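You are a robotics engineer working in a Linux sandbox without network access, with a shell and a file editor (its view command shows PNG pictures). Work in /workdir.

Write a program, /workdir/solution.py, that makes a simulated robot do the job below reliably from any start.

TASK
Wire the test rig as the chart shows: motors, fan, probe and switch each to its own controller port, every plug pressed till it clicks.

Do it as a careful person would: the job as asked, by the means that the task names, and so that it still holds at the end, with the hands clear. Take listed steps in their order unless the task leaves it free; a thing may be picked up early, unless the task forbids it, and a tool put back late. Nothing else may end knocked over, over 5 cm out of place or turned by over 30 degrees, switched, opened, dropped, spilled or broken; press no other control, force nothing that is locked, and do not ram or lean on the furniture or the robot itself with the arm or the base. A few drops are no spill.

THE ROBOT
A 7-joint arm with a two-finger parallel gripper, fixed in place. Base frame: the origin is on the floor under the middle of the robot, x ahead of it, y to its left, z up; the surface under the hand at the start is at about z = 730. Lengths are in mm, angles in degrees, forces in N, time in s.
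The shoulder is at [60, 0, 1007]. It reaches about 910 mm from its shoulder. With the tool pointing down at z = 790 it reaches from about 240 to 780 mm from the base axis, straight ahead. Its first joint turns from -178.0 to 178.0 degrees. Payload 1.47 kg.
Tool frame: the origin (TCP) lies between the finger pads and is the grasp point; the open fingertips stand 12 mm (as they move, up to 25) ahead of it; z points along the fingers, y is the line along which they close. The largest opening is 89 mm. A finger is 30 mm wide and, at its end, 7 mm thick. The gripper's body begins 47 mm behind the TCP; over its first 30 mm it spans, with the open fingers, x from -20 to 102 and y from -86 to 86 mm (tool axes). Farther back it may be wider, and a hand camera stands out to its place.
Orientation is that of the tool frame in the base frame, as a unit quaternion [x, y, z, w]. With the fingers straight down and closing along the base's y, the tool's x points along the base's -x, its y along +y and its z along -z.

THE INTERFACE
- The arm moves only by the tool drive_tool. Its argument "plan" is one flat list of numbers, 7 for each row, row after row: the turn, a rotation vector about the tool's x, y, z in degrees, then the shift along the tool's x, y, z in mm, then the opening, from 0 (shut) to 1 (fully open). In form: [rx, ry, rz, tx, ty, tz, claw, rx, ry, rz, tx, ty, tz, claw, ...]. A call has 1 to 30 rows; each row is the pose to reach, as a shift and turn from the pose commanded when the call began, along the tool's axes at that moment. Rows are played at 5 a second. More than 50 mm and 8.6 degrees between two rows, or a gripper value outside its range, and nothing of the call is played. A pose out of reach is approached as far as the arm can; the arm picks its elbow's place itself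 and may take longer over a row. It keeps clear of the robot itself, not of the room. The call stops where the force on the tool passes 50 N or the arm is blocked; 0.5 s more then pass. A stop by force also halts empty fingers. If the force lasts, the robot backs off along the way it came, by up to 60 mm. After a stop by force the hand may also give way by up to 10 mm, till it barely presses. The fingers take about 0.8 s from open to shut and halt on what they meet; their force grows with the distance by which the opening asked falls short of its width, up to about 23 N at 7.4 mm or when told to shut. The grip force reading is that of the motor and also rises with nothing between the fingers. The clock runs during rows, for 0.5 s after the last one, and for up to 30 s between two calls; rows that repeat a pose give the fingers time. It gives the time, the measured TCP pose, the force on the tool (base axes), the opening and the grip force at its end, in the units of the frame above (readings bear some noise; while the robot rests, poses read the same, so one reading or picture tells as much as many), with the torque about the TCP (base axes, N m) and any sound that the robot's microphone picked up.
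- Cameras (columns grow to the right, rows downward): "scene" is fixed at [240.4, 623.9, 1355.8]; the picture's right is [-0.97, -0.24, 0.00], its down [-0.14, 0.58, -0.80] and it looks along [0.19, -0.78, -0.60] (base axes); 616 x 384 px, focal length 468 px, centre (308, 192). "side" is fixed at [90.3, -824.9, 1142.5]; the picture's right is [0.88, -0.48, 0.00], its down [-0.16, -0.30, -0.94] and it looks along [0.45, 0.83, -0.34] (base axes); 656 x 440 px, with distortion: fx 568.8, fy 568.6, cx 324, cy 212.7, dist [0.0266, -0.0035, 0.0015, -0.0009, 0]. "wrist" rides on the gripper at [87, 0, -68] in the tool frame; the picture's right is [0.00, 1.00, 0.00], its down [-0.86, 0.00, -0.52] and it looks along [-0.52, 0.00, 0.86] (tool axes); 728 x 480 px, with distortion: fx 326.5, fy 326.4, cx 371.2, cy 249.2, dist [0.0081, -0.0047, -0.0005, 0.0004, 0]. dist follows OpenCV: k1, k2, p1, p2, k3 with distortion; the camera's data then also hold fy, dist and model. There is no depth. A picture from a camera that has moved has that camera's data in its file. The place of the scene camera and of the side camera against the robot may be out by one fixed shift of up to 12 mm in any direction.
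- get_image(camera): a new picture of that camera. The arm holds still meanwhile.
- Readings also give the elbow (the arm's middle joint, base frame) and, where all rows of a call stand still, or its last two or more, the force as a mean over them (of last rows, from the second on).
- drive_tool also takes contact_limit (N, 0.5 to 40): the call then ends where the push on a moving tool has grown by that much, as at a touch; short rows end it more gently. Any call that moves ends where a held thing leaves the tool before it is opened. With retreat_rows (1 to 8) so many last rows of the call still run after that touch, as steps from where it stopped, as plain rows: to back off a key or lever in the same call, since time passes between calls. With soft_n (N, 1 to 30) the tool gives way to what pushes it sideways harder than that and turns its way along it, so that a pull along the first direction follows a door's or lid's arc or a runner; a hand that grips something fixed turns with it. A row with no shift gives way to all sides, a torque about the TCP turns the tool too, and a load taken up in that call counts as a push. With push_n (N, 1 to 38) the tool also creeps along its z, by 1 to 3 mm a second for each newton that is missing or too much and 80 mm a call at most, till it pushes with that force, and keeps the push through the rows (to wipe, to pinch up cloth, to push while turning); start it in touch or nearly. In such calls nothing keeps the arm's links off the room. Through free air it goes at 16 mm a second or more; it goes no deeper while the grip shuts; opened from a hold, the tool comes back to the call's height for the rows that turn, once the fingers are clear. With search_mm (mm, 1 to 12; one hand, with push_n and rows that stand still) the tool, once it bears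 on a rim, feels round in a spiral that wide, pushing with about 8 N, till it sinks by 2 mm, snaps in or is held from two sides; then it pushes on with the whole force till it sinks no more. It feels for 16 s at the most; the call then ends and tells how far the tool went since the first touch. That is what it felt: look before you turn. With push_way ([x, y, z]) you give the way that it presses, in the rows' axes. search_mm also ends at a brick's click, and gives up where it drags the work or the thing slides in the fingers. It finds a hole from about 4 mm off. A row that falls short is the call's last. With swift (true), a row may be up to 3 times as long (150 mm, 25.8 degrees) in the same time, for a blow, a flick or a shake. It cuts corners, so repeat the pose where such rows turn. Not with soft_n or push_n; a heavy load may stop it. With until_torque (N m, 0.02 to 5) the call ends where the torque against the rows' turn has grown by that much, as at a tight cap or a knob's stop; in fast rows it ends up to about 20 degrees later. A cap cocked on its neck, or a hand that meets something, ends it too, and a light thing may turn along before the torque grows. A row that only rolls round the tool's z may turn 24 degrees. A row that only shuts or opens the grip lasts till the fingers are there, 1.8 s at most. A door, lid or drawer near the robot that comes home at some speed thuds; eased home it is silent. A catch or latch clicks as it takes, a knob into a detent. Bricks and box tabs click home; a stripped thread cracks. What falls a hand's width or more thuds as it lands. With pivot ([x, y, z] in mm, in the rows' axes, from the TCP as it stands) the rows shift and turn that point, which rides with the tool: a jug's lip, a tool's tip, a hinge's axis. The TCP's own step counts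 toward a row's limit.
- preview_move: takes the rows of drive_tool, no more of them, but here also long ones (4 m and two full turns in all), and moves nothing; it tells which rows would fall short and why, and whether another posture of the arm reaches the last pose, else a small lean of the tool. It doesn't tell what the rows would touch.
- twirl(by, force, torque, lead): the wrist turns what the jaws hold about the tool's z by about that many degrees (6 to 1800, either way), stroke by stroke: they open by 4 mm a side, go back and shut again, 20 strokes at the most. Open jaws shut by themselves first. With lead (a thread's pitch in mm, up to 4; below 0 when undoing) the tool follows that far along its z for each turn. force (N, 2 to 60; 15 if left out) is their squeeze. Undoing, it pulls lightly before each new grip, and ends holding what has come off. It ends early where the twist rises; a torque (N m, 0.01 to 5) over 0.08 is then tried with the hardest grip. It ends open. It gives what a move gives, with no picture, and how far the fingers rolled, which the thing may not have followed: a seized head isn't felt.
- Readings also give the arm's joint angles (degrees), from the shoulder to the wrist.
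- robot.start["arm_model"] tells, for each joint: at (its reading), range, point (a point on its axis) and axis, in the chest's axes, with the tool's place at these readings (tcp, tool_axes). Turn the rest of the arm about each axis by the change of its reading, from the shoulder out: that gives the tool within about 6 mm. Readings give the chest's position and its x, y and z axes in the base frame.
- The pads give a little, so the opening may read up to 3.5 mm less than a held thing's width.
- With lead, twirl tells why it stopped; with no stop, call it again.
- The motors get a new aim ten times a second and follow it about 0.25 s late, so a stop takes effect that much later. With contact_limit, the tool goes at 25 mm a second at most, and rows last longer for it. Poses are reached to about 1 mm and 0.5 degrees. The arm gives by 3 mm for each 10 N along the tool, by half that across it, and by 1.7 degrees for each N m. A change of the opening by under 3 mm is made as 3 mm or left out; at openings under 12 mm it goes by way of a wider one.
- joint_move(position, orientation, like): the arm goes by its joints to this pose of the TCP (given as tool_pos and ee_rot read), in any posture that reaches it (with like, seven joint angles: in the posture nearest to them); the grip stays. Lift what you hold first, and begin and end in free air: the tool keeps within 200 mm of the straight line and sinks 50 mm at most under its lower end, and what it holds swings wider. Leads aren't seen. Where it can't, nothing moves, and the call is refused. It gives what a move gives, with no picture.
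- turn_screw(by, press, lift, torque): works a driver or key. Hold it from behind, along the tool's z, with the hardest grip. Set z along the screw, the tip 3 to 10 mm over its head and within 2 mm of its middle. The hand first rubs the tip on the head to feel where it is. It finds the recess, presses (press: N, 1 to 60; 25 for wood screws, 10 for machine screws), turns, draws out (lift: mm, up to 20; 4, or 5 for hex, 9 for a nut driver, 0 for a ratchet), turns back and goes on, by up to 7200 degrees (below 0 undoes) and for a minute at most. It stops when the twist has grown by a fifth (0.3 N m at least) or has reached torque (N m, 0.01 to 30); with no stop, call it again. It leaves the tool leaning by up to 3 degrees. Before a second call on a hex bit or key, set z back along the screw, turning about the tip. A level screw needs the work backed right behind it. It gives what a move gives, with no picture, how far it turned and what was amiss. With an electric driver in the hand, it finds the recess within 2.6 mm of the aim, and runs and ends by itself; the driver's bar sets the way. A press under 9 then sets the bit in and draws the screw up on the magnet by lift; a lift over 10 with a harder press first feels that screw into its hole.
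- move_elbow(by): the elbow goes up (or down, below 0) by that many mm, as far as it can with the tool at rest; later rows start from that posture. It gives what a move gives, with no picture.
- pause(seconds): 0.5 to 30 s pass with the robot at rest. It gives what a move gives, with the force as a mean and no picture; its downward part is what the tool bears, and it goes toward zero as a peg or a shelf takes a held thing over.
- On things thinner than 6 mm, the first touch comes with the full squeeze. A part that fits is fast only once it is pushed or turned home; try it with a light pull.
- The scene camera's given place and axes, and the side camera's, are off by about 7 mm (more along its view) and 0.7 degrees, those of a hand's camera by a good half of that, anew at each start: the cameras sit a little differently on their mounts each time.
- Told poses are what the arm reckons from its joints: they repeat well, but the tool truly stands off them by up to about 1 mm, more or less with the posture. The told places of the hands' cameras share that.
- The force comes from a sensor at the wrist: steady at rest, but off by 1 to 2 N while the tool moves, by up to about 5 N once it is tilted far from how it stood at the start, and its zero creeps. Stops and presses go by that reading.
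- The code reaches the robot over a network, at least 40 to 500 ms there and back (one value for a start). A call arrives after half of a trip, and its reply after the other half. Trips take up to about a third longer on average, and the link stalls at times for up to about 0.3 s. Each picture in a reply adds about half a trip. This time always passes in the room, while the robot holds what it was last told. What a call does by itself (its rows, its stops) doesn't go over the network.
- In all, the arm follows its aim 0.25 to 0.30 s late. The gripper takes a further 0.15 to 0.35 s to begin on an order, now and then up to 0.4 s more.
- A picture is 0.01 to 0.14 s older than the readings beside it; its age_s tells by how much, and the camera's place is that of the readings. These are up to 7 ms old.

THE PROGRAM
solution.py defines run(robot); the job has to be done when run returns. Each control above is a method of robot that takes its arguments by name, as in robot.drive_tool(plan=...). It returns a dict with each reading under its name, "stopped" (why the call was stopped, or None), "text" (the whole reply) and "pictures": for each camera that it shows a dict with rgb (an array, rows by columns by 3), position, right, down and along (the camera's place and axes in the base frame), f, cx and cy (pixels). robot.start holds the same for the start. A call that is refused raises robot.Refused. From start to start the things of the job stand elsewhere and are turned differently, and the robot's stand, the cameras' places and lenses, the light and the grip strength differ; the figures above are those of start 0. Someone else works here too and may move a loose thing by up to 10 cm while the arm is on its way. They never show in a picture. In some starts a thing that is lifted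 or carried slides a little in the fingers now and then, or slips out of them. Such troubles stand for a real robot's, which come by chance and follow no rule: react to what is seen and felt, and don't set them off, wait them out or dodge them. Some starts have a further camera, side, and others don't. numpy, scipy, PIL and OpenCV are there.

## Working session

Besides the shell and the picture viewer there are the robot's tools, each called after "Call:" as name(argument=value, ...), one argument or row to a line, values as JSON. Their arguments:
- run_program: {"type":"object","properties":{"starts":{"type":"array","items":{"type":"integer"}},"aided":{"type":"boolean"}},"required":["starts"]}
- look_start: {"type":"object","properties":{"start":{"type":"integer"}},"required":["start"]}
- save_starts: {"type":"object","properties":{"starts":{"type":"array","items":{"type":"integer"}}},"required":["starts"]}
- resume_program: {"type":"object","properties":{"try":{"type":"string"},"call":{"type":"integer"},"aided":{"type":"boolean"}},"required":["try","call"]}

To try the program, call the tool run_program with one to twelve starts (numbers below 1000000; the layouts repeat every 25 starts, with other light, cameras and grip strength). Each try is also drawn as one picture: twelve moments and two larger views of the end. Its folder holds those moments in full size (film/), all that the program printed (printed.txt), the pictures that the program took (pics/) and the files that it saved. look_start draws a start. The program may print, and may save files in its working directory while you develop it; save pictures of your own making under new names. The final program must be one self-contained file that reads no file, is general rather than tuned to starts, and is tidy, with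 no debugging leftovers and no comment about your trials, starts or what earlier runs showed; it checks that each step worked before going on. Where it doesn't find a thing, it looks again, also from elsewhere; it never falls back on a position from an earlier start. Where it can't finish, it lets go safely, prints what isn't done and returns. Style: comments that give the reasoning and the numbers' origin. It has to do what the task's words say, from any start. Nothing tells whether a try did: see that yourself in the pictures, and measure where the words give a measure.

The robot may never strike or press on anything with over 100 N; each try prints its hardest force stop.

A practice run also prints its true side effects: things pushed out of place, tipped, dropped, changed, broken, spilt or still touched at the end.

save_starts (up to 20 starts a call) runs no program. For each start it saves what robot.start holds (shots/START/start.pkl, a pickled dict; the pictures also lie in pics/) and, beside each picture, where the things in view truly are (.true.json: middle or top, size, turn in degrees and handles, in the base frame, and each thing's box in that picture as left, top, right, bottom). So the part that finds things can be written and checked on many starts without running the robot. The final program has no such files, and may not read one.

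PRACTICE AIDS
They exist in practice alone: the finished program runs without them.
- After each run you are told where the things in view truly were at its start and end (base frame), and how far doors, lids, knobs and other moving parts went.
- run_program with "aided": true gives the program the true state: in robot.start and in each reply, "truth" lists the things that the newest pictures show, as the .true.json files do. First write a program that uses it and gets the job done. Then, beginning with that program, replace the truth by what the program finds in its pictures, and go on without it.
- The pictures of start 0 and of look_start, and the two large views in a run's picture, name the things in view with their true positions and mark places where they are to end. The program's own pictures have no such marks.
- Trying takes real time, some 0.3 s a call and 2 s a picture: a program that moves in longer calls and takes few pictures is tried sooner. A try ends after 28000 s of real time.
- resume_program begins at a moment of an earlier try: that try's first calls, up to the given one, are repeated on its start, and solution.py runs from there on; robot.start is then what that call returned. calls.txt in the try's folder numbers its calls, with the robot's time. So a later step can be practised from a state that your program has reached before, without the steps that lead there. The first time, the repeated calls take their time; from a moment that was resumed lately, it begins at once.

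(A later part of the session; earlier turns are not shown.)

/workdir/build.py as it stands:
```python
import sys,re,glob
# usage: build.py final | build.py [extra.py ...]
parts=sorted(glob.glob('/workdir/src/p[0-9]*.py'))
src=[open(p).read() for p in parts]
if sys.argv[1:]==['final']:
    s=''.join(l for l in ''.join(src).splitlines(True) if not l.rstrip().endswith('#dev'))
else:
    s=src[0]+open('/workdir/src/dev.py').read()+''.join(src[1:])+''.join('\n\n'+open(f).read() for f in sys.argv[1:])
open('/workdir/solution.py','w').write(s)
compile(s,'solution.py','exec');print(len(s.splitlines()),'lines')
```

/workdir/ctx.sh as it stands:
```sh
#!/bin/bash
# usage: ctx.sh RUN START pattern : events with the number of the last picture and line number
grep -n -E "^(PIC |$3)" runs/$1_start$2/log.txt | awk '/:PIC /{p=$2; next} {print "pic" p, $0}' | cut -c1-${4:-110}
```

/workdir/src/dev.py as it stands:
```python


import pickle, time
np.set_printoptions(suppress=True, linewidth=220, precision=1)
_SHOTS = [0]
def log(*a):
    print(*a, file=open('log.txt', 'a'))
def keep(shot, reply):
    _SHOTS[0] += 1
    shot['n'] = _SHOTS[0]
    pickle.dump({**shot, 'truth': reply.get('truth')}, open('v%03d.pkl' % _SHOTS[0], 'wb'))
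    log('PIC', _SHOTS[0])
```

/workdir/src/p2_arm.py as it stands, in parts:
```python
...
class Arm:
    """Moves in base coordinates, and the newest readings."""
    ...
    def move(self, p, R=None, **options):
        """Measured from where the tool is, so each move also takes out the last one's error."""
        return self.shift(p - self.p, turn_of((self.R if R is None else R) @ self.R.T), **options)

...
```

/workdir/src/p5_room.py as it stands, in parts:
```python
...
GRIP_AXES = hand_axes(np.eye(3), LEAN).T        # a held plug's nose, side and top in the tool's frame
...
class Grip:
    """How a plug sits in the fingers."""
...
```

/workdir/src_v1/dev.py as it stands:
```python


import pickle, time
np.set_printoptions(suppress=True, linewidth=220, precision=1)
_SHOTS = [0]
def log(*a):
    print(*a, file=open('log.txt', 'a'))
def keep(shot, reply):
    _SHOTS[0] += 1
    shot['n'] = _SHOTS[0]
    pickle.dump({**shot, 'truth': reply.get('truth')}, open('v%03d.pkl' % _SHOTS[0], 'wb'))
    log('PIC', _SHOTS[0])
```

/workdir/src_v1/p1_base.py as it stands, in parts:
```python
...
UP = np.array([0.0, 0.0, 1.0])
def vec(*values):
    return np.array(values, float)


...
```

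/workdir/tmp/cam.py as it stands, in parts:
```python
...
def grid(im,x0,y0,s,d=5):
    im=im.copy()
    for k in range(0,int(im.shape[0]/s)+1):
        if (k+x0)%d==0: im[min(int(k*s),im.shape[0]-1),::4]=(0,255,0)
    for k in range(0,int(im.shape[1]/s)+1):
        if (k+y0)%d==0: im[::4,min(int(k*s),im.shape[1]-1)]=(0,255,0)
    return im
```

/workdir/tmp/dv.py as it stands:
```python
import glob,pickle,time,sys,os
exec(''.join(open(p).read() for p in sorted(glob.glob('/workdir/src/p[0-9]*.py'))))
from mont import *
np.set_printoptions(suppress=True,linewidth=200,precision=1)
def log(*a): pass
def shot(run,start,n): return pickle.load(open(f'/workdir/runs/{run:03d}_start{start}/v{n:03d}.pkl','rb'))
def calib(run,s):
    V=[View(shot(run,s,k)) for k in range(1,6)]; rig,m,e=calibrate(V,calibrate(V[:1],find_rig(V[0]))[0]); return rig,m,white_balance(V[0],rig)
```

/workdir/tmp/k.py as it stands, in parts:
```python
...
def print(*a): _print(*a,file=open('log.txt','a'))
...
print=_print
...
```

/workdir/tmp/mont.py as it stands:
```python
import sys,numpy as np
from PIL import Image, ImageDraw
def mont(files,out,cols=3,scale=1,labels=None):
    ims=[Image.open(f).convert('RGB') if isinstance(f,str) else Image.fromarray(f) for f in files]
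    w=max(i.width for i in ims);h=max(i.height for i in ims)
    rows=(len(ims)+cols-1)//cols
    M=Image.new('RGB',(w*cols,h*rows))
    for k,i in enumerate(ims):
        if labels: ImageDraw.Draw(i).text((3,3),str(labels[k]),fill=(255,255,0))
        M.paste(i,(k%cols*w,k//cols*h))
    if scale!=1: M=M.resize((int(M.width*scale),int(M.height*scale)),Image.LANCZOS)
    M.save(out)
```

View /workdir/tmp/a.png

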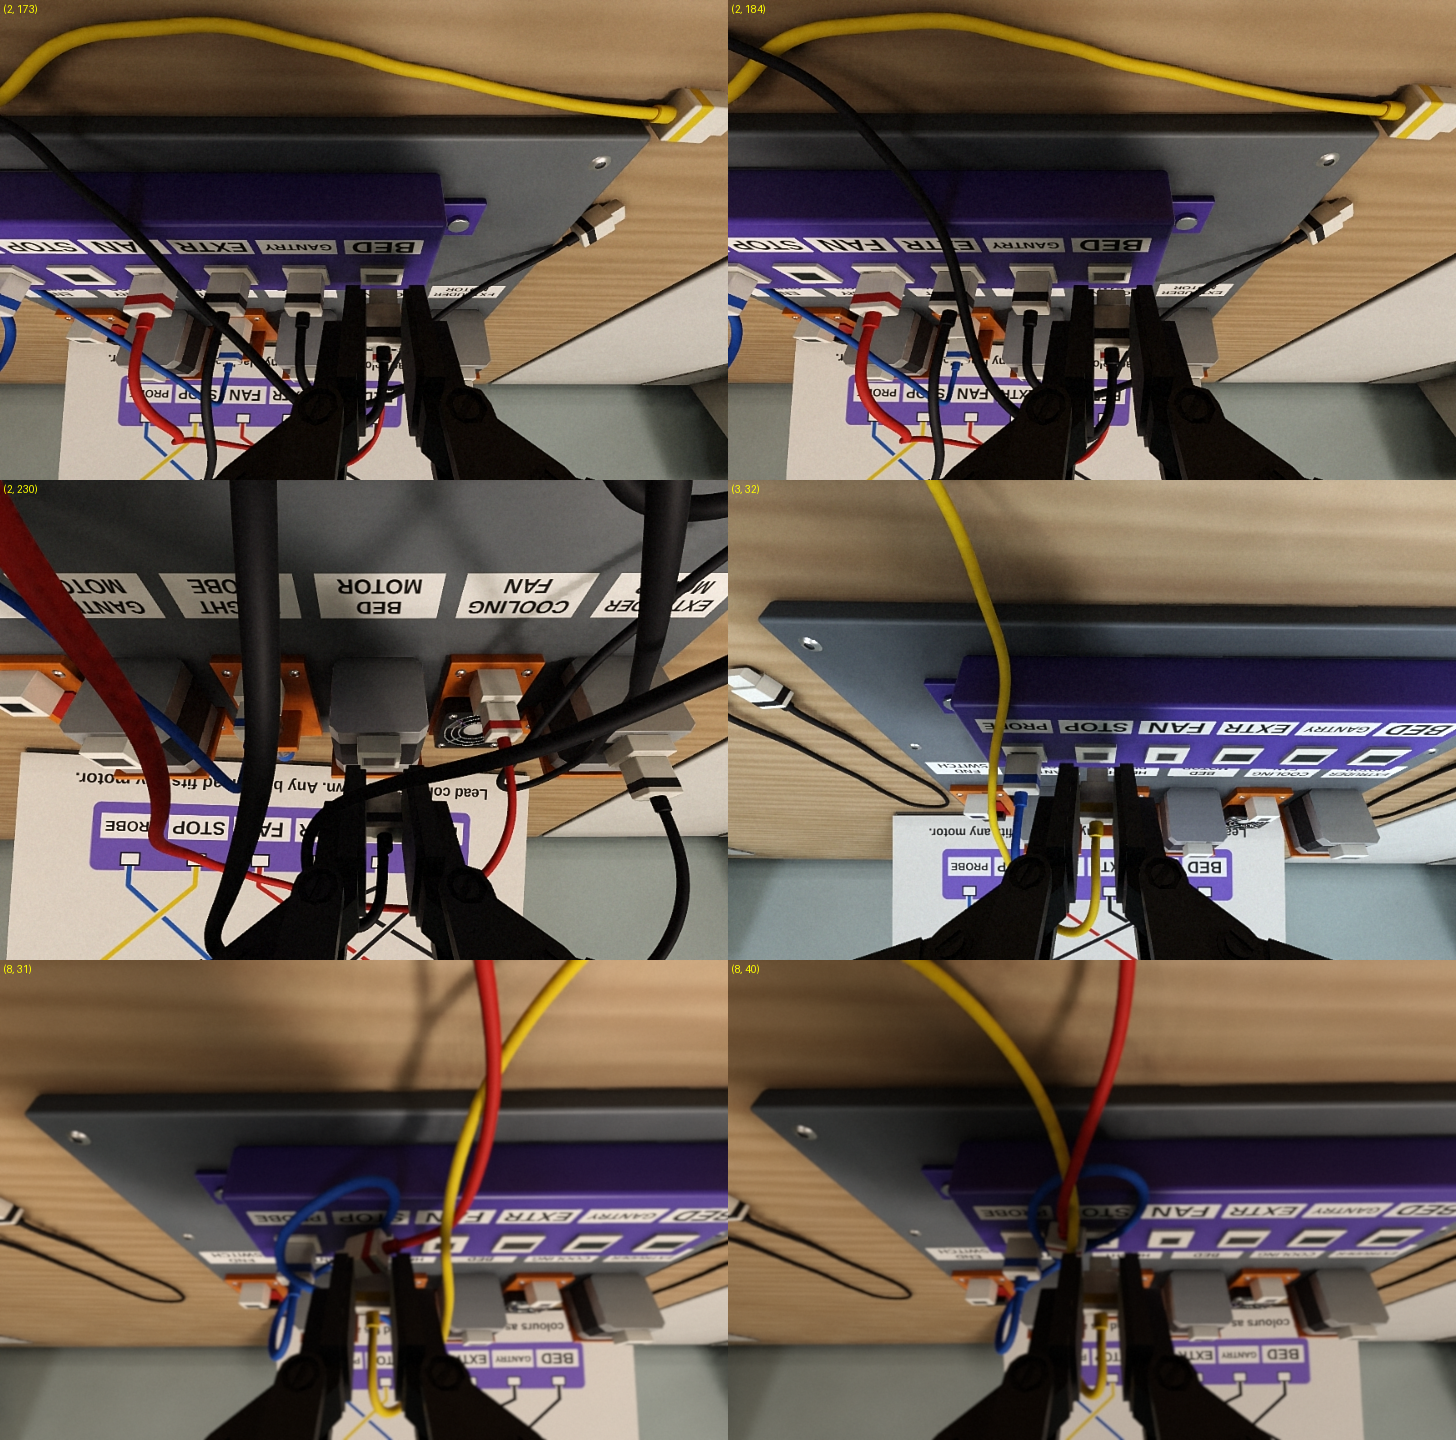

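```bash
cd /workdir/tmp && cat > pk.py <<'EOF'
import re,sys,glob,numpy as np
import matplotlib; matplotlib.use('Agg'); import matplotlib.pyplot as plt
run=sys.argv[1]
good,bad=[],[]
for f in sorted(glob.glob(f'../runs/{run}_start*/log.txt')):
    cur=None;k=0
    for l in open(f):
        if l.startswith('  grip'): k=0
        if l.startswith('   peck'): cur=[];k+=1; (bad).append((k,cur))
        m=re.search(r'press .*depth (\S+) push (\S+) (.*)',l)
        if m:
            cur.append((float(m[1]),float(m[2])))
            if 'snap' in m[3]: good.append(bad.pop())
fig,ax=plt.subplots(1,2,figsize=(14,7))
for k,c in good:
    c=np.array(c); ax[0].plot(*c[:-1].T,'.-',lw=.6,c='g' if k==1 else 'b')
for k,c in bad:
    if k<=3: c=np.array(c); ax[1].plot(*c.T,'.-',lw=.6,c='r' if k==1 else 'm')
for a in ax: a.set_xlim(-2.5,8);a.set_ylim(-1,28);a.grid()
plt.savefig('a.png',dpi=80);print(len(good),len(bad))
EOF
python pk.py 017 2>&1 | tail -3
```

```text
    import matplotlib; matplotlib.use('Agg'); import matplotlib.pyplot as plt
    ^^^^^^^^^^^^^^^^^
ModuleNotFoundError: No module named 'matplotlib'
```

```bash
cd /workdir/tmp && cat > plot.py <<'EOF'
import cv2,numpy as np
class Plot:
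    def __init__(s,xr,yr,w=700,h=600,gx=1,gy=5):
        s.xr,s.yr,s.w,s.h=xr,yr,w,h; s.im=np.full((h,w,3),255,np.uint8)
        for x in np.arange(np.ceil(xr[0]/gx)*gx,xr[1],gx): cv2.line(s.im,s.px(x,yr[0]),s.px(x,yr[1]),(220,220,220)); cv2.putText(s.im,'%g'%x,(s.px(x,0)[0]+2,h-4),0,.4,(0,0,0))
        for y in np.arange(np.ceil(yr[0]/gy)*gy,yr[1],gy): cv2.line(s.im,s.px(xr[0],y),s.px(xr[1],y),(220,220,220)); cv2.putText(s.im,'%g'%y,(2,s.px(0,y)[1]-2),0,.4,(0,0,0))
    def px(s,x,y): return (int((x-s.xr[0])/(s.xr[1]-s.xr[0])*s.w),int(s.h-(y-s.yr[0])/(s.yr[1]-s.yr[0])*s.h))
    def line(s,P,c):
        P=[s.px(*p) for p in P]
        for a,b in zip(P,P[1:]): cv2.line(s.im,a,b,c,1,cv2.LINE_AA)
        for a in P: cv2.circle(s.im,a,2,c,-1)
EOF
cat > pk.py <<'EOF'
import re,sys,glob,numpy as np
from plot import *; from mont import mont
run=sys.argv[1]
good,bad=[],[]
for f in sorted(glob.glob(f'../runs/{run}_start*/log.txt')):
    cur=None;k=0
    for l in open(f):
        if l.startswith('  grip'): k=0
        if l.startswith('   peck'): cur=[];k+=1; (bad).append((k,cur))
        m=re.search(r'press .*depth (\S+) push (\S+) (.*)',l)
        if m:
            cur.append((float(m[1]),float(m[2])))
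            if 'snap' in m[3]: good.append(bad.pop())
A,B=Plot((-2.5,8),(-1,28)),Plot((-2.5,8),(-1,28))
for k,c in good: A.line(c[:-1],(0,150,0) if k==1 else (0,0,255))
for k,c in bad:
    if k<=3: B.line(c,(255,0,0) if k==1 else (200,0,200))
mont([A.im,B.im],'a.png',cols=2);print(len(good),len(bad))
EOF
python pk.py 017
```

```text
55 94
```

View /workdir/tmp/a.png

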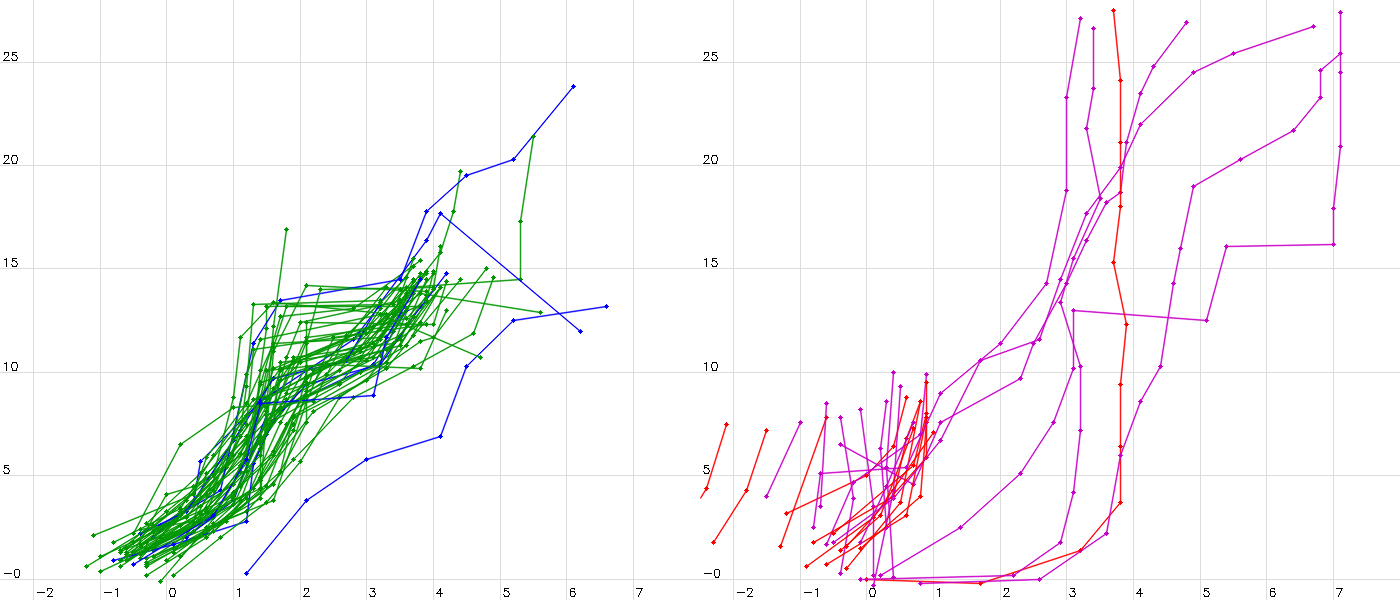

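```bash
cd /workdir && head -60 runs/017_start3/calls.txt | cut -c1-110 | tail -42; grep -n -E "^(PICK|  grip|SEATED|   peck)" -B1 runs/017_start3/log.txt | head -20 | cut -c1-120
```

```text
19 33.6 s get_image
20 35.3 s joint_move
21 35.4 s get_image
22 37.5 s joint_move
23 37.6 s get_image
24 44.1 s drive_tool
25 47.7 s joint_move
26 47.8 s get_image
27 49.2 s drive_tool
28 51.7 s drive_tool
29 51.8 s get_image
30 53.3 s drive_tool
31 55.3 s drive_tool
32 56.2 s drive_tool
33 58.0 s drive_tool
34 58.1 s get_image
35 59.8 s drive_tool
36 62.0 s joint_move
37 63.9 s joint_move
38 65.4 s joint_move
39 67.0 s joint_move
40 68.2 s drive_tool
41 70.2 s drive_tool
42 70.3 s get_image
43 71.5 s drive_tool
44 72.5 s drive_tool
45 73.6 s drive_tool
46 74.6 s drive_tool
47 75.6 s drive_tool
48 76.7 s drive_tool
49 77.7 s drive_tool
50 78.7 s drive_tool
51 79.7 s drive_tool
52 80.8 s drive_tool
53 81.8 s drive_tool
54 82.8 s drive_tool
55 83.8 s drive_tool
56 85.0 s drive_tool
57 86.0 s drive_tool
58 87.0 s drive_tool
59 88.0 s drive_tool
60 89.1 s drive_tool
49-  plug <yellow [373.2 224.2 735.4] y89 d2 r-3 s0.99> [-125.1  238.9    5.4] 2
50:PICK <blue [ 424.2 -265.4  733.9] y-88 d2 r0 s0.95> [ -73.9 -258.7    3.6] (0, -80, 40)
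--
65-   band 0.2 0.95
66:  grip early -0.7 behind 13.7 open 14.0
--
78-   t72 [477.4 -94.5 807.5] F [ 0.   0.1 -0.1] op 14.0 q [-107  -22  101  148   96   22   90]  
79:   peck rest -0.1 free -0.1
--
89-   t80 [479.2 -94.5 807. ] F [-0.1  0.3 -0.1] op 14.0 q [-108  -23  102  148   96   22   90]  
90:   peck rest -0.1 free 0.2
--
110-   press [-0.4 -0. ] depth 8.4 push 1.2 ['snap']
111:SEATED (0, -80, 40) 180 (-1.5, 0) [ 1.4  0.  -1.1]
--
164-  refind <blue [ 313.2 -307.2  735.1] y-126 d0 r9 s1.00> [-0.8 -1.2  0.1]
165:PICK <blue [ 313.2 -307.2  735.1] y-126 d0 r9 s1.00> [-189.8 -299.     5. ] (122, -28, 34)
--
179-   band 1.1 0.99
180:  grip early -0.6 behind 12.6 open 14.0
```

```bash
cd /workdir && cat > e9.py <<'EOF'
def run(robot):
    arm = Arm(robot)
    arm.claw = 0
    raw = {}
    note = arm.note
    def note2(reply):
        note(reply); raw.update(reply)
    arm.note = note2
    p, R = arm.p - 14 * UP, arm.R.copy()
    nose, side, top = (R @ GRIP_AXES).T
    np.set_printoptions(precision=3)
    r = robot.get_image(camera="wrist")
    print([t for t in r.get("truth", []) if "probe lead plug" in str(t)][:2])
    print("p", p, "shoulder", p + R @ Grip(13.7, False).shoulder, "top", top, "side", side)
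    for a, b in [(3, 0), (-3, 0), (0, 2.5), (0, -2.5), (2, 0), (-2, 0), (0, 1.5), (0, -1.5), (1, 0), (-1, 0), (0, 0)]:
        q = p + a * top + b * side
        for _ in range(3):
            arm.move(q + 9 * UP, R, hold=2)
            if np.linalg.norm((arm.p - q)[:2]) < 0.3: break
        F0, M0 = arm.force.copy(), vec(*raw["moment"])
        print("peck", a, b, F0, M0)
        for _ in range(9):
            arm.move(vec(*(q + 0.3 * (arm.p - q))[:2], arm.p[2] - 1.2), R, hold=2)
            F, M = arm.force - F0, vec(*raw["moment"]) - M0
            if F[2] > 1:
                h = 770 - arm.p[2]
                # point of the line of action on the rim's level
                c = arm.p + vec((h * F[0] - 1000 * M[1]) / F[2], (1000 * M[0] + h * F[1]) / F[2], h)
                print("   d %.1f" % (7 - (arm.p[2] - p[2])), "F", (F @ np.c_[top, side, UP]).round(1), "c", ((c - p - R @ Grip(13.7, False).shoulder) @ np.c_[top, side]).round(1), "off", ((arm.p - p) @ np.c_[top, side]).round(1))
            if F[2] > 5.5: break
        arm.move(q + 10 * UP, R, step=3)
EOF
python build.py e9.py
```

```text
1379 lines
```

Call:
resume_program(
  try="017_start3",
  call=42,
  aided=true,
)

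```text
start 3: the program ran to its end; ended at 181 s after 92 calls; force stops 0; side effects: lead probe b is still touched; picture: runs/018_start3/film.png
truly, at the start (base frame, mm): black motor lead middle [645.0, 229.0, 732.0]; motor lead plug middle [533.0, 244.0, 735.0], turned -86.0 degrees; motor lead plug middle [536.0, 200.0, 735.0], turned -86.0 degrees; red fan lead middle [288.0, -21.0, 732.0]; fan lead plug middle [287.0, 191.0, 735.0], turned -180.0 degrees; fan lead plug middle [290.0, -232.0, 735.0], turned 0.0 degrees; black motor lead middle [372.0, -76.0, 733.0]; motor lead plug middle [351.0, 134.0, 735.0], turned -163.0 degrees; motor lead plug middle [380.0, -287.0, 735.0], turned 3.0 degrees; blue probe lead middle [417.0, -55.0, 732.0]; probe lead plug middle [410.0, 156.0, 735.0], turned -178.0 degrees; probe lead plug middle [424.0, -267.0, 735.0], turned 2.0 degrees; black motor lead middle [612.0, -239.0, 732.0]; motor lead plug middle [499.0, -232.0, 735.0], turned -82.0 degrees; motor lead plug middle [505.0, -276.0, 735.0], turned -82.0 degrees; yellow switch lead middle [371.0, 14.0, 734.0]
truly, at the end (base frame, mm): black motor lead middle [645.0, 229.0, 732.0]; motor lead plug middle [533.0, 244.0, 735.0], turned -86.0 degrees; motor lead plug middle [536.0, 200.0, 735.0], turned -86.0 degrees; red fan lead middle [288.0, -21.0, 732.0]; fan lead plug middle [287.0, 191.0, 735.0], turned -180.0 degrees; fan lead plug middle [290.0, -232.0, 735.0], turned 0.0 degrees; black motor lead middle [372.0, -76.0, 733.0]; motor lead plug middle [351.0, 134.0, 735.0], turned -163.0 degrees; motor lead plug middle [380.0, -287.0, 735.0], turned 3.0 degrees; blue probe lead middle [489.0, 23.0, 789.0]; probe lead plug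 middle [393.0, 180.0, 735.0], turned -157.0 degrees; probe lead plug middle [501.0, -95.0, 786.0], turned -90.0 degrees; black motor lead middle [612.0, -239.0, 732.0]; motor lead plug middle [499.0, -232.0, 735.0], turned -82.0 degrees; motor lead plug middle [505.0, -276.0, 735.0], turned -82.0 degrees; yellow switch lead middle [371.0, 14.0, 734.0]
[{'name': 'probe lead plug', 'centre': [403.0, 169.0, 735.0], 'size': [14.0, 10.0, 29.0], 'yaw': -163.0, 'tilt': 90, 'foot_top_z': [730.0, 740.0]}, {'name': 'probe lead plug', 'centre': [499.0, -96.0, 792.0], 'size': [14.0, 10.0, 29.0], 'yaw': -90.0, 'tilt': 3, 'foot_top_z': [777.0, 807.0]}]
p [478.7 -95.4 799.5] shoulder [499.164 -95.334 770.685] top [-1.    -0.     0.004] side [ 0.    -1.    -0.002]
peck 3 0 [ 0.  -0.1 -0.3] [0.01 0.   0.03]
   d 0.6 F [ 0.9 -1.2  3.3] c [14.  16.1] off [ 3.3 -0. ]
   d 0.7 F [ 1.4 -1.1  6.4] c [19.   0.3] off [3.2 0.3]
peck -3 0 [0.  0.3 0. ] [-0.05  0.02  0.  ]
   d 0.5 F [ 1.1 -0.4  3.2] c [-7.4 -8.4] off [-3.  -0.5]
   d 0.8 F [ 2.3 -2.3  8.5] c [-2.1 -2.9] off [-3.5  0.3]
peck 0 2.5 [ 0.   0.2 -0.1] [-0.03  0.02  0.01]
   d 0.9 F [0.2 0.6 1.5] c [ -4.5 -11.6] off [-0.2  2.6]
   d 0.9 F [ 2.1 -0.6  6.6] c [-3.2  4.5] off [-0.2  2.7]
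peck 0 -2.5 [-0.1  0.1  0.2] [-0.02  0.02  0.  ]
   d 0.9 F [-0.4  1.8  4.7] c [ 4.4 -4.7] off [ 0.1 -1.8]
   d 0.9 F [0.6 1.6 7.8] c [-1.5 -9.2] off [ 0. -2.]
peck 2 0 [0.1 0.1 0.1] [-0.01  0.04  0.01]
   d 1.0 F [-0.2 -0.3  1.1] c [10.8 28.8] off [2.1 0.9]
   d 1.2 F [1.8 0.4 6.3] c [ 4.5 -1.4] off [2.1 0.8]
peck -2 0 [ 0.   0.  -0.1] [-0.01  0.02  0.03]
   d 0.9 F [-0.1 -0.4  4.8] c [-8.6 13.7] off [-2.7  0.2]
   d 1.0 F [ 1.1 -0.6  7.8] c [-10.3   3. ] off [-2.7  0.2]
peck 0 1.5 [ 0.   0.  -0.1] [-0.01  0.02  0.02]
   d 0.9 F [-0.1 -0.6  1.7] c [4.9 8.3] off [0.  1.6]
   d 0.9 F [ 1.7 -1.5  6.7] c [4.1 8.2] off [0.1 1.7]
peck 0 -1.5 [ 0.   0.1 -0.2] [-0.02  0.01  0.02]
   d 1.3 F [ 0.3 -0.4  2.8] c [12.8  3.7] off [-0.3 -1.4]
   d 1.8 F [-0.5 -0.5  5. ] c [7.6 8.4] off [-0.3 -1.1]
   d 2.1 F [-0.9 -0.2  4.9] c [12.1  4.7] off [-0.4 -0.8]
   d 2.2 F [0.5 0.4 8. ] c [ 8.  -0.1] off [-0.3 -0.9]
peck 1 0 [ 0.3  0.4 -0.2] [-0.06  0.05 -0.02]
   d 1.2 F [0.9 1.2 2.3] c [ -9.6 -17.9] off [1.2 0.4]
   d 2.2 F [ 3.2 -0.4  4.7] c [ -3.7 -14.1] off [ 1.3 -0.1]
   d 2.1 F [ 3.9 -1.2  8.2] c [-3.5 -6. ] off [ 0.9 -0.1]
peck -1 0 [ 0.3  0.  -0.2] [-0.01  0.05  0.01]
   d 1.1 F [2.6 0.7 5.8] c [-10.6   1.3] off [-1.4  0.3]
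peck 0 0 [ 0.   0.  -0.1] [0.   0.03 0.  ]
   d 0.7 F [ 3.7 -0.8  3.3] c [-3.7  5.8] off [0.8 0.1]
   d 1.8 F [ 4.2 -0.7  4.1] c [-10.2  28.2] off [0.  0.3]
   d 1.9 F [ 4.8 -0.8  7. ] c [-2.  12.9] off [-0.2  0.3]
```

```bash
cd /workdir; ./ctx.sh 017 4 "LAY|SEATED" | sed -n 12,18p; awk '/^LAY <black . 492.3/{f=1} f{print; n++} n>24{exit}' runs/017_start4/log.txt | cut -c1-110; grep -n -B8 -A3 pop runs/017_start4/log.txt | cut -c1-120
```

```text
pic89 782:LAY <black [ 510.6 -236.6  734.5] y179 d-0 r0 s1.00> [ -46.  -271.6    4.6] -> -164 [-110. -350.    
pic96 850:SEATED (0, 48, 40) 180 (0, 0) [ 0.  -0.3 -0.9]
pic101 874:LAY <black [ 492.3 -148.3  740.4] y-134 d15 r-62 s0.98> [ -61.6 -188.9    8.3] -> -121 [-150. -200.
pic109 916:LAY <black [463.1 -82.8 739. ] y-173 d6 r-67 s0.96> [ -93.2 -118.9    8.1] -> -121 [-150. -200.    
pic117 958:LAY <black [462.9 -92.1 738.6] y-166 d6 r-65 s1.00> [ -93.2 -129.1    7.8] -> -121 [-150. -200.    
pic125 1000:LAY <black [446.9 -95.4 738. ] y-164 d1 r-52 s0.99> [-109.2 -132.6    7.8] -> -121 [-150. -200.   
pic133 1042:LAY <black [ 452.4 -110.9  738.1] y-154 d2 r-51 s0.96> [-103.1 -149.5    7.7] -> -121 [-150. -200.
LAY <black [ 492.3 -148.3  740.4] y-134 d15 r-62 s0.98> [ -61.6 -188.9    8.3] -> -121 [-150. -200.    5.] 180
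   t906 [ 382.2 -145.2  967.8] F [-0.2  0.4  0.7] op 30.0 q [ 20 -42 -41 147 -27  57  -3]  
travel 1 0
   t908 [ 492.7 -148.1  869.4] F [-0.3  0.5  0.6] op 30.0 q [-20   5   1 128   0  47 -65]  
PIC 102
  refind <black [ 492.2 -148.3  740.4] y-134 d15 r-61 s0.91> [0.1 0.  0. ]
   t910 [ 491.4 -148.5  819.9] F [-0.2  0.2  0.8] op 30.0 q [-20  11   1 130   0  39 -65]  
   t912 [ 493.  -148.1  794.2] F [-0.2  0.5  0.8] op 30.0 q [-20  14   1 131  -1  34 -65]  
PIC 103
  refind <red [ 483.9 -142.6  740.5] y-98 d16 r79 s0.26> [ 1.6 -9.9  0.1]
   t914 [ 492.6 -148.9  775.1] F [-0.3  0.3  0.8] op 30.0 q [-20  17   1 131   0  32 -65]  
   t916 [ 492.1 -147.9  759.9] F [-0.3  0.4  0.8] op 30.0 q [-20  19   1 132  -1  29 -65]  
   t919 [ 490.  -147.7  760. ] F [-3.7  1.   2.7] op 10.0 q [-20  19   1 132   0  29 -66]  
   t921 [ 494.3 -148.4  829.7] F [-0.1  0.4  0.3] op 10.0 q [-20  10   1 130   0  40 -66]  
   t922 [ 462.1 -151.5  829.8] F [-0.2  0.7  0.4] op 10.0 q [-21   5   1 136   0  39 -70]  
   t923 [ 432.7 -154.7  830.6] F [-0.3  0.4  0.7] op 10.0 q [-22   0   0 142   0  38 -77]  
   t924 [ 402.2 -158.1  830.3] F [-0.2  0.4  0.6] op 10.0 q [-24  -4  -1 147   0  37 -83]  
   t926 [ 403.  -157.9  770.6] F [-0.3  0.4  0.7] op 10.0 q [-23   6  -1 148   0  26 -84]  
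   t929 [ 402.9 -158.6  758.6] F [0.2 0.4 1.6] op 10.0 q [-24   8  -1 148   1  23 -84]  stopped in row 5: the 
   t931 [ 402.9 -158.6  758.7] F [-0.4  0.3  0.9] op 30.0 q [-24   8  -1 148   2  24 -85]  
   t933 [ 402.4 -157.8  868.6] F [-0.3  0.5  0.4] op 30.0 q [-23  -9  -2 144   0  45 -84]  
PIC 104
   t936 [ 402.7 -157.8  868.7] F [0.  0.4 0.7] op 0.0 q [-23  -9  -2 144   0  45 -84]  
travel 1 5
   t939 [ 468.6   15.8 1043.1] F [-0.1  0.4  0.9] op 0.0 q [  2 -28   1 137  -1  52   3]  
542-   press [ 1.6 -0.3] depth 4.9 push 24.5 []
543-   t538 [531.   19.  800.7] F [ 4.1  0.8 25.7] op 13.9 q [ 89  56 -80 141 104  41 116]  
544-   press [1.9 0.2] depth 5.5 push 25.4 []
545-   t539 [530.6  18.4 799.5] F [ 4.2  0.3 27. ] op 13.9 q [ 88  56 -80 141 104  42 115]  
546-   press [ 1.5 -0.4] depth 6.7 push 26.7 []
547-   t540 [529.2  19.3 797.4] F [10.6 -1.3 11.3] op 13.9 q [ 89  57 -80 141 102  43 117] snap 
548-   t541 [527.3  18.9 797.3] F [ 9.5 -0.9  3. ] op 13.9 q [ 89  57 -80 141 103  43 116]  
549-   t542 [526.   19.  797.6] F [ 6.  -0.5 -4.4] op 13.9 q [ 89  56 -80 142 103  43 117]  
550:   t544 [527.6  19.1 804.9] F [-0.4  0.   0.3] op 13.9 q [ 90  56 -82 142 102  42 116] pop 
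551-   t545 [525.8  18.7 806.9] F [-0.5  0.   0.2] op 13.9 q [ 90  56 -82 142 102  42 116]  
552-   peck rest 0.2 free 0.3
553-   t546 [525.9  18.4 805. ] F [-0.4  0.1  0.5] op 13.9 q [ 90  56 -82 142 102  42 116]  
```

```bash
cd /workdir/tmp && python -c "
from dv import *
K=[(4,97),(4,98),(4,103),(4,104),(4,105),(4,106)]
L=[shot(17,s,n)['rgb'] for s,n in K]
mont(L,'a.png',cols=2,labels=K)
"
```

```text
(no output)
```

View /workdir/tmp/a.png

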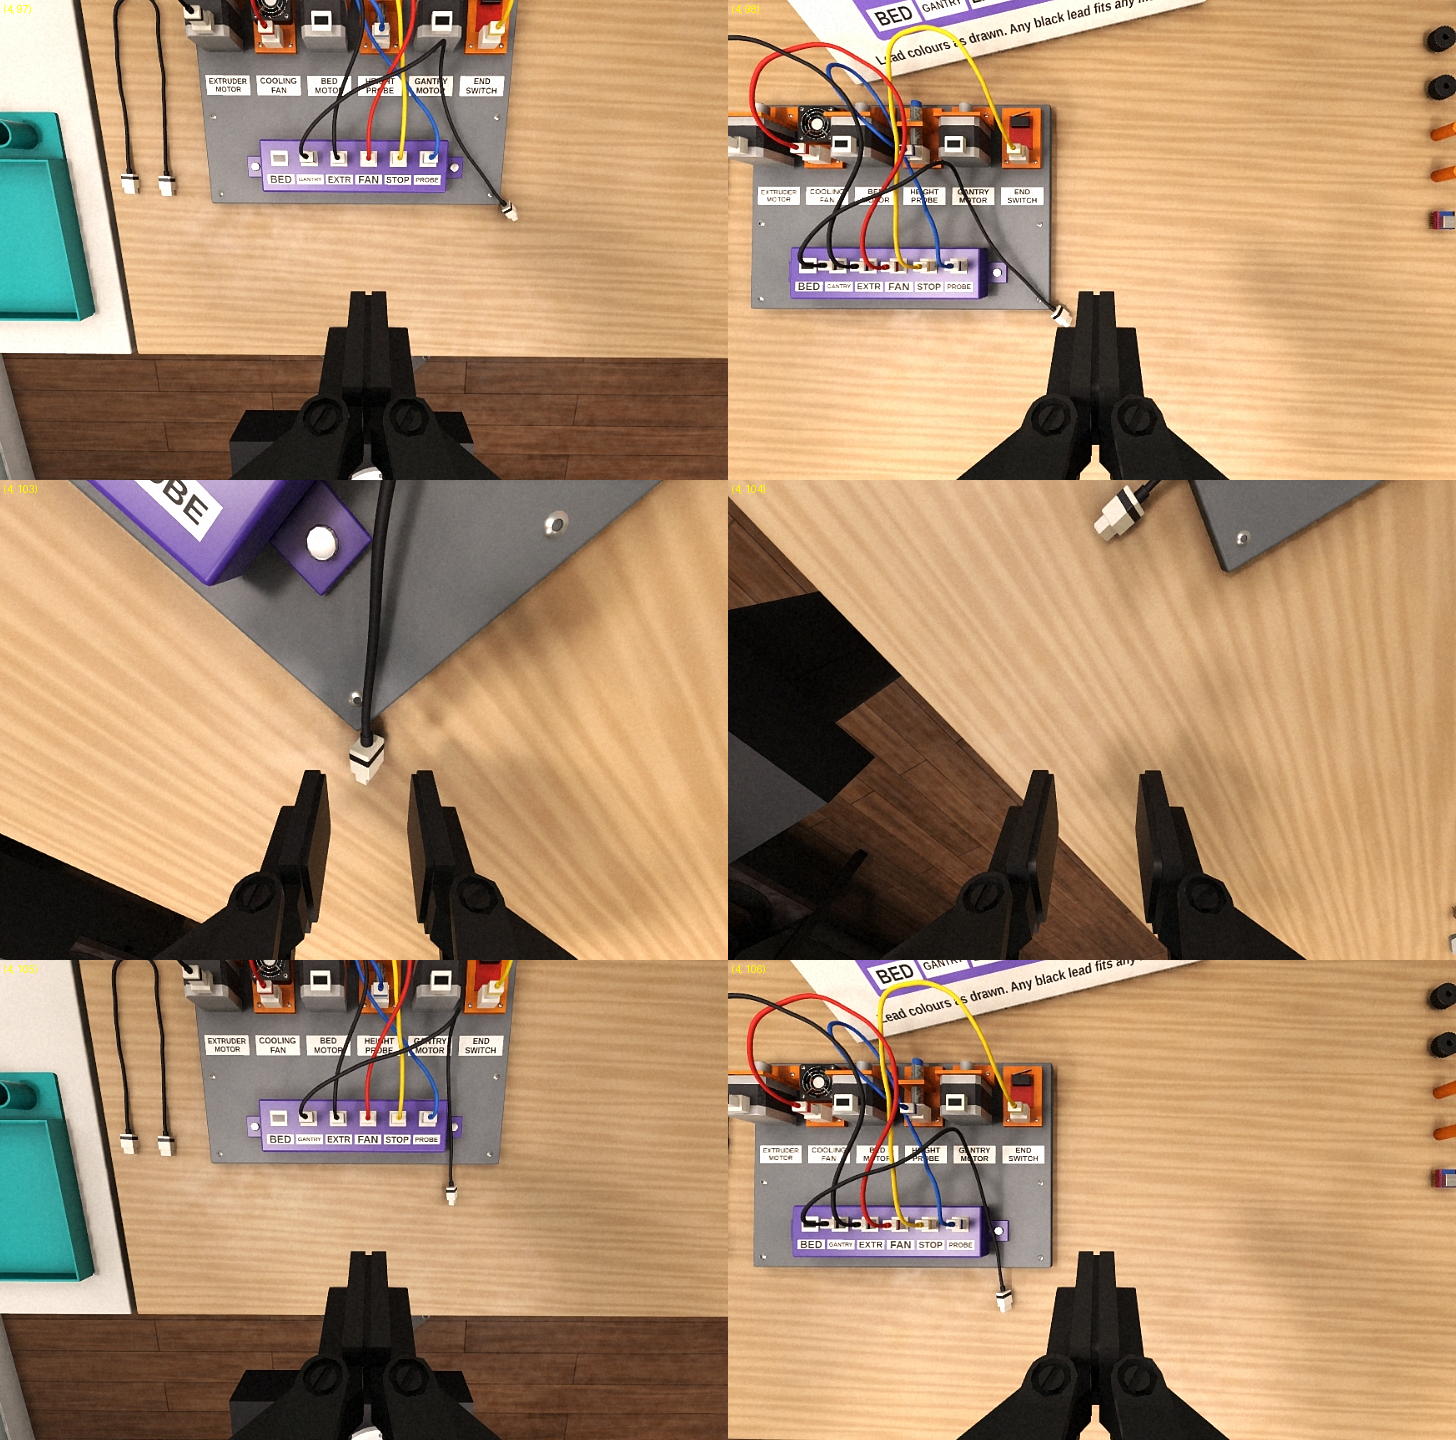

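```bash
cd /workdir && ./ctx.sh 017 4 "LAY|SEATED|SEEN" | tail -6;  ./ctx.sh 017 6 "LAY|SEATED|SEEN" | tail -6; ./ctx.sh 017 2 "LAY|SEATED|SEEN|PICK" | tail -20 | head -12
```

```text
pic180 1330:SEATED (0, 80, 40) 180 (0, 0) [-0.3  0.  -1. ]
pic185 1351:SEEN aa
pic185 1354:LAY <black [462.  173.2 735.7] y168 d13 r-1 s0.99> [-93.8 139.7   4. ] -> -126 [-170. -150.    5.]
pic188 1376:LAY <black [ 398.1 -112.5  735.1] y-128 d1 r53 s0.95> [-155.3 -153.8    5. ] -> -136 [-210. -125. 
pic195 1444:SEATED (122, 28, 62) 180 (0, 0) [ 0.2  0.  -0.1]
pic200 1465:SEEN a
pic171 1258:SEATED (0, 80, 40) 180 (0, 0) [ 0.6  0.3 -0.9]
pic176 1280:SEEN aa
pic176 1283:LAY <black [516.5 162.9 737.3] y174 d13 r-11 s0.95> [-89.5 128.3   5.4] -> -121 [-150. -175.    5.
pic179 1305:LAY <black [ 473.  -120.5  734.8] y-120 d-2 r48 s0.98> [-129.  -162.8    5. ] -> -127 [-170. -150.
pic186 1376:SEATED (122, 28, 62) 180 (0, 0) [ 0.3  0.2 -0.5]
pic191 1396:SEEN a
pic189 2060:SEEN aaall
pic189 2069:PICK <black [ 470.6 -104.7  736.6] y117 d-2 r6 s1.00> [-132.  -182.6    6.9] (0, 80, 40)
pic193 2117:SEATED (0, 80, 40) 180 (0, 0) [ 0.  -0.3 -0.5]
pic198 2138:SEEN aal
pic198 2142:LAY <black [ 636.3 -111.9  750.7] y-138 d-11 r8 s1.00> [  31.4 -201.9   22.2] -> -121 [-150. -175.
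pic206 2180:SEEN aall
pic206 2185:LAY <black [457.6 -69.7 737.1] y-168 d-10 r18 s0.81> [-149.2 -156.4    8.5] -> 141 [-210.  250.   
pic214 2223:SEEN aall
pic214 2228:LAY <black [499.8 297.5 737.5] y146 d21 r5 s0.95> [-106.   216.8    4.6] -> -121 [-150. -175.    5
pic220 2250:SEEN aall
pic220 2255:LAY <black [496.4 297.5 738.9] y147 d-0 r11 s0.84> [-109.9  216.9    9. ] -> -121 [-150. -175.    
pic226 2277:SEEN aall
```

```bash
cd /workdir/tmp && python -c "
from dv import *
K=[(4,181),(4,189),(4,192),(4,196),(2,202),(2,210)]
L=[shot(17,s,n)['rgb'] for s,n in K]
mont(L,'a.png',cols=2,labels=K)
"
```

```text
(no output)
```

View /workdir/tmp/a.png

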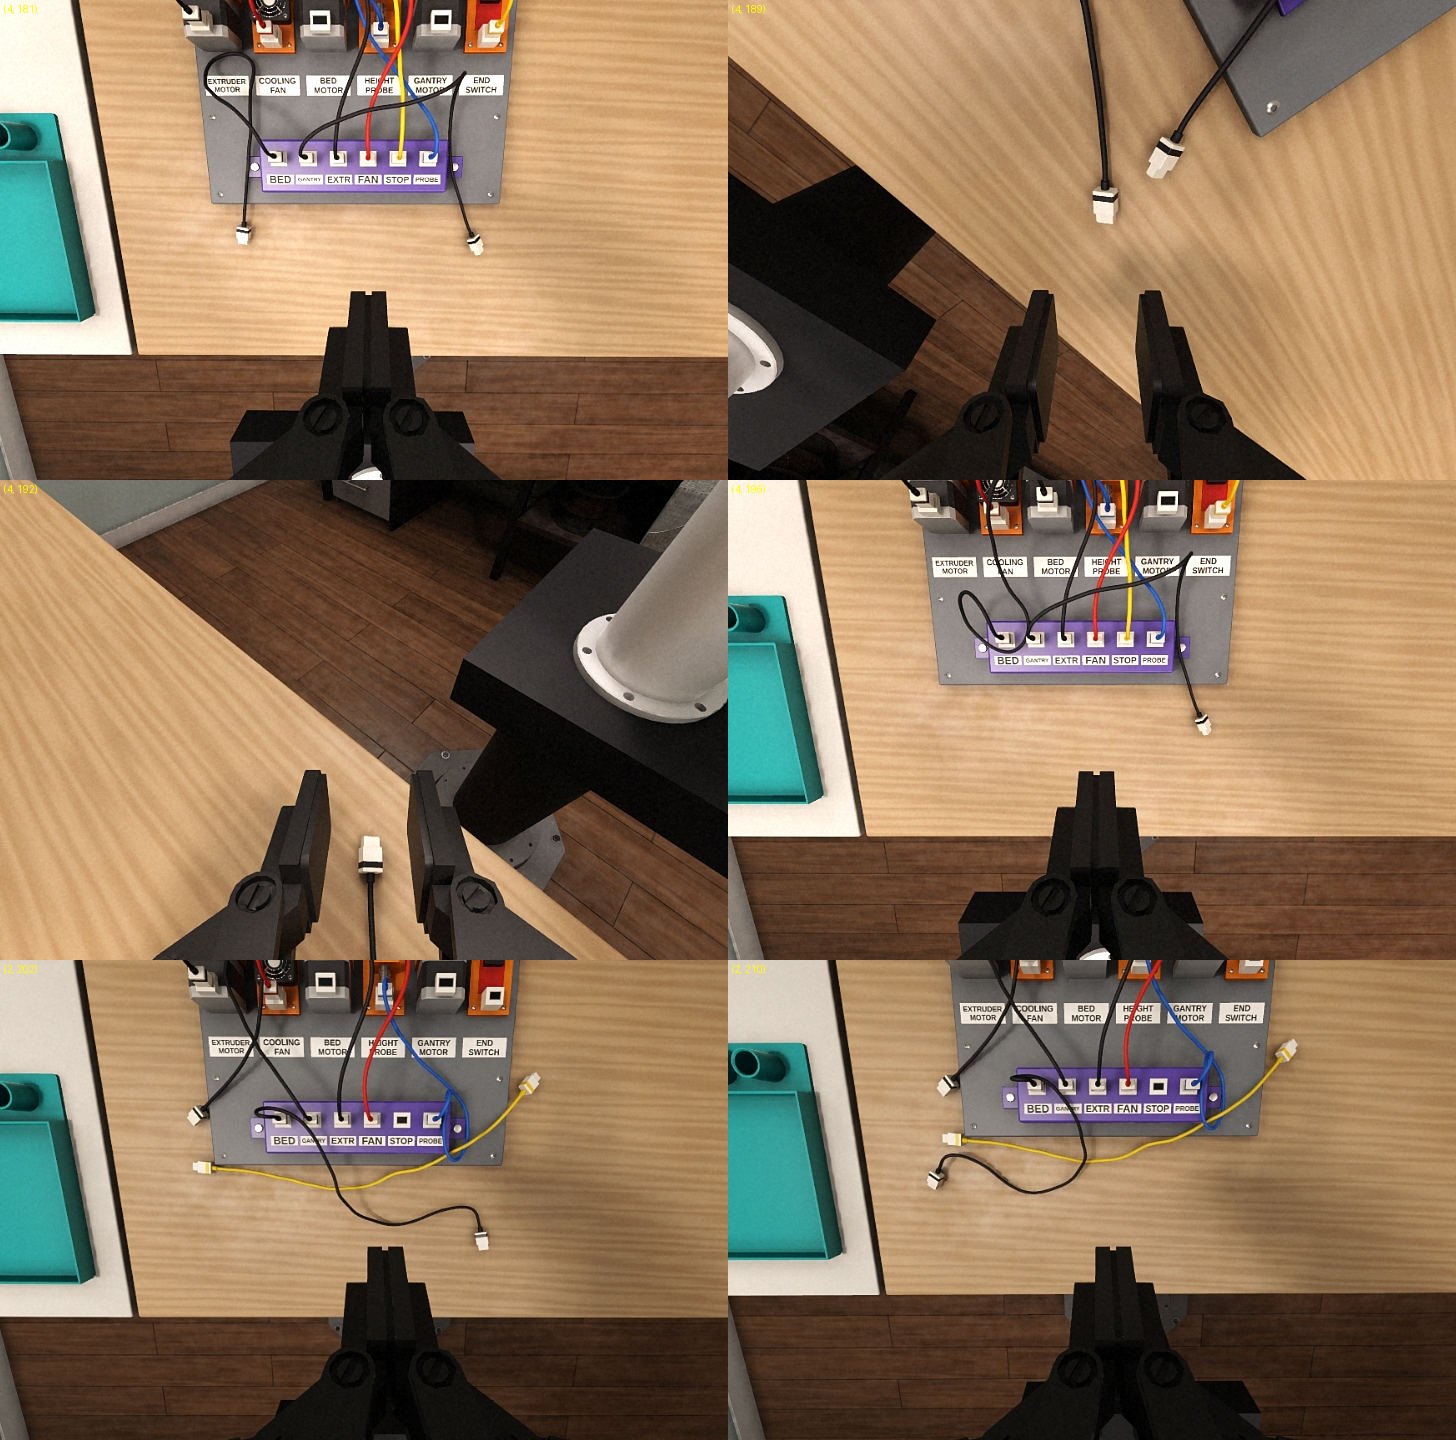

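```bash
cd /workdir && for a in "2 229" "2 2233" "2 2260" "2 2827" "8 814" "8 846" "8 1140" "8 1302" "8 2130" "4 194" "4 229"; do set -- $a; echo "== $a"; head -$2 runs/017_start$1/log.txt | tail -12 | grep -E "^(LAY|PICK|  refind)" | cut -c1-100; done; cd tmp; python -c "
from dv import *
K=[(2,31),(2,215),(2,243),(8,46),(8,101),(8,132),(8,259),(4,32),(4,103)]
L=[shot(17,s,n)['rgb'][60:420,190:550] for s,n in K]
mont(L,'a.png',cols=3,labels=K)
"
```

```text
== 2 229
PICK <yellow [420.1 -24.1 734.5] y-137 d2 r-1 s0.75> [-184.9 -114.6    4.2] (0, -48, 40)
== 2 2233
LAY <black [499.8 297.5 737.5] y146 d21 r5 s0.95> [-106.   216.8    4.6] -> -121 [-150. -175.    5.]
== 2 2260
LAY <black [496.4 297.5 738.9] y147 d-0 r11 s0.84> [-109.9  216.9    9. ] -> -121 [-150. -175.    5.
== 2 2827
LAY <black [535.9 288.8 736.2] y-126 d8 r4 s1.00> [-68.4 197.5   5.1] -> -121 [-150. -175.    5.] 18
== 8 814
LAY <yellow [ 326.8 -267.9  735.5] y-164 d4 r-46 s0.72> [-178.8 -206.1    4.9] -> -156 [-210. -250. 
  refind <black [ 323.8 -269.2  735.5] y-180 d4 r9 s0.39> [3.2 0.4 0. ]
== 8 846
LAY <yellow [ 328.4 -267.7  739.1] y-165 d13 r-45 s0.86> [-177.1 -205.8    7.3] -> -157 [-210. -250.
  refind <yellow [ 327.4 -267.8  738.9] y-169 d12 r9 s0.45> [ 1.  -0.2 -0.1]
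== 8 1140
LAY <red [ 305.4 -223.2  740.1] y140 d-20 r-53 s0.84> [-198.2 -154.4   12.7] -> -126 [-170. -250.   
  refind <black [ 306.8 -234.3  740.1] y142 d-19 r2 s0.24> [-8.2  7.7  0. ]
== 8 1302
PICK <red [ 307.2 -230.1  736. ] y168 d7 r-51 s0.90> [-198.5 -164.5    5. ] (122, 84, 34)
  refind <yellow [ 308.2 -227.5  736.4] y170 d10 r-42 s0.76> [-0.6 -2.7  0.5]
== 8 2130
PICK <black [ 366.3 -216.4  734.6] y-101 d3 r-5 s0.74> [-133.1 -160.3    4.1] (0, 80, 40)
== 4 194
LAY <blue [452.3 216.4 737.1] y114 d17 r-13 s0.88> [-98.9 188.3   4.8] -> -121 [-150. -325.    5.] 1
  refind <black [455.2 215.4 737.1] y141 d16 r-76 s0.45> [-2.  -2.3 -0. ]
== 4 229
LAY <blue [451.8 215.9 737.3] y113 d17 r-12 s0.86> [-99.3 187.9   5. ] -> -121 [-150. -325.    5.] 1
  refind <black [452.5 215.7 737.3] y136 d17 r10 s0.47> [-0.5 -0.5 -0.1]
```

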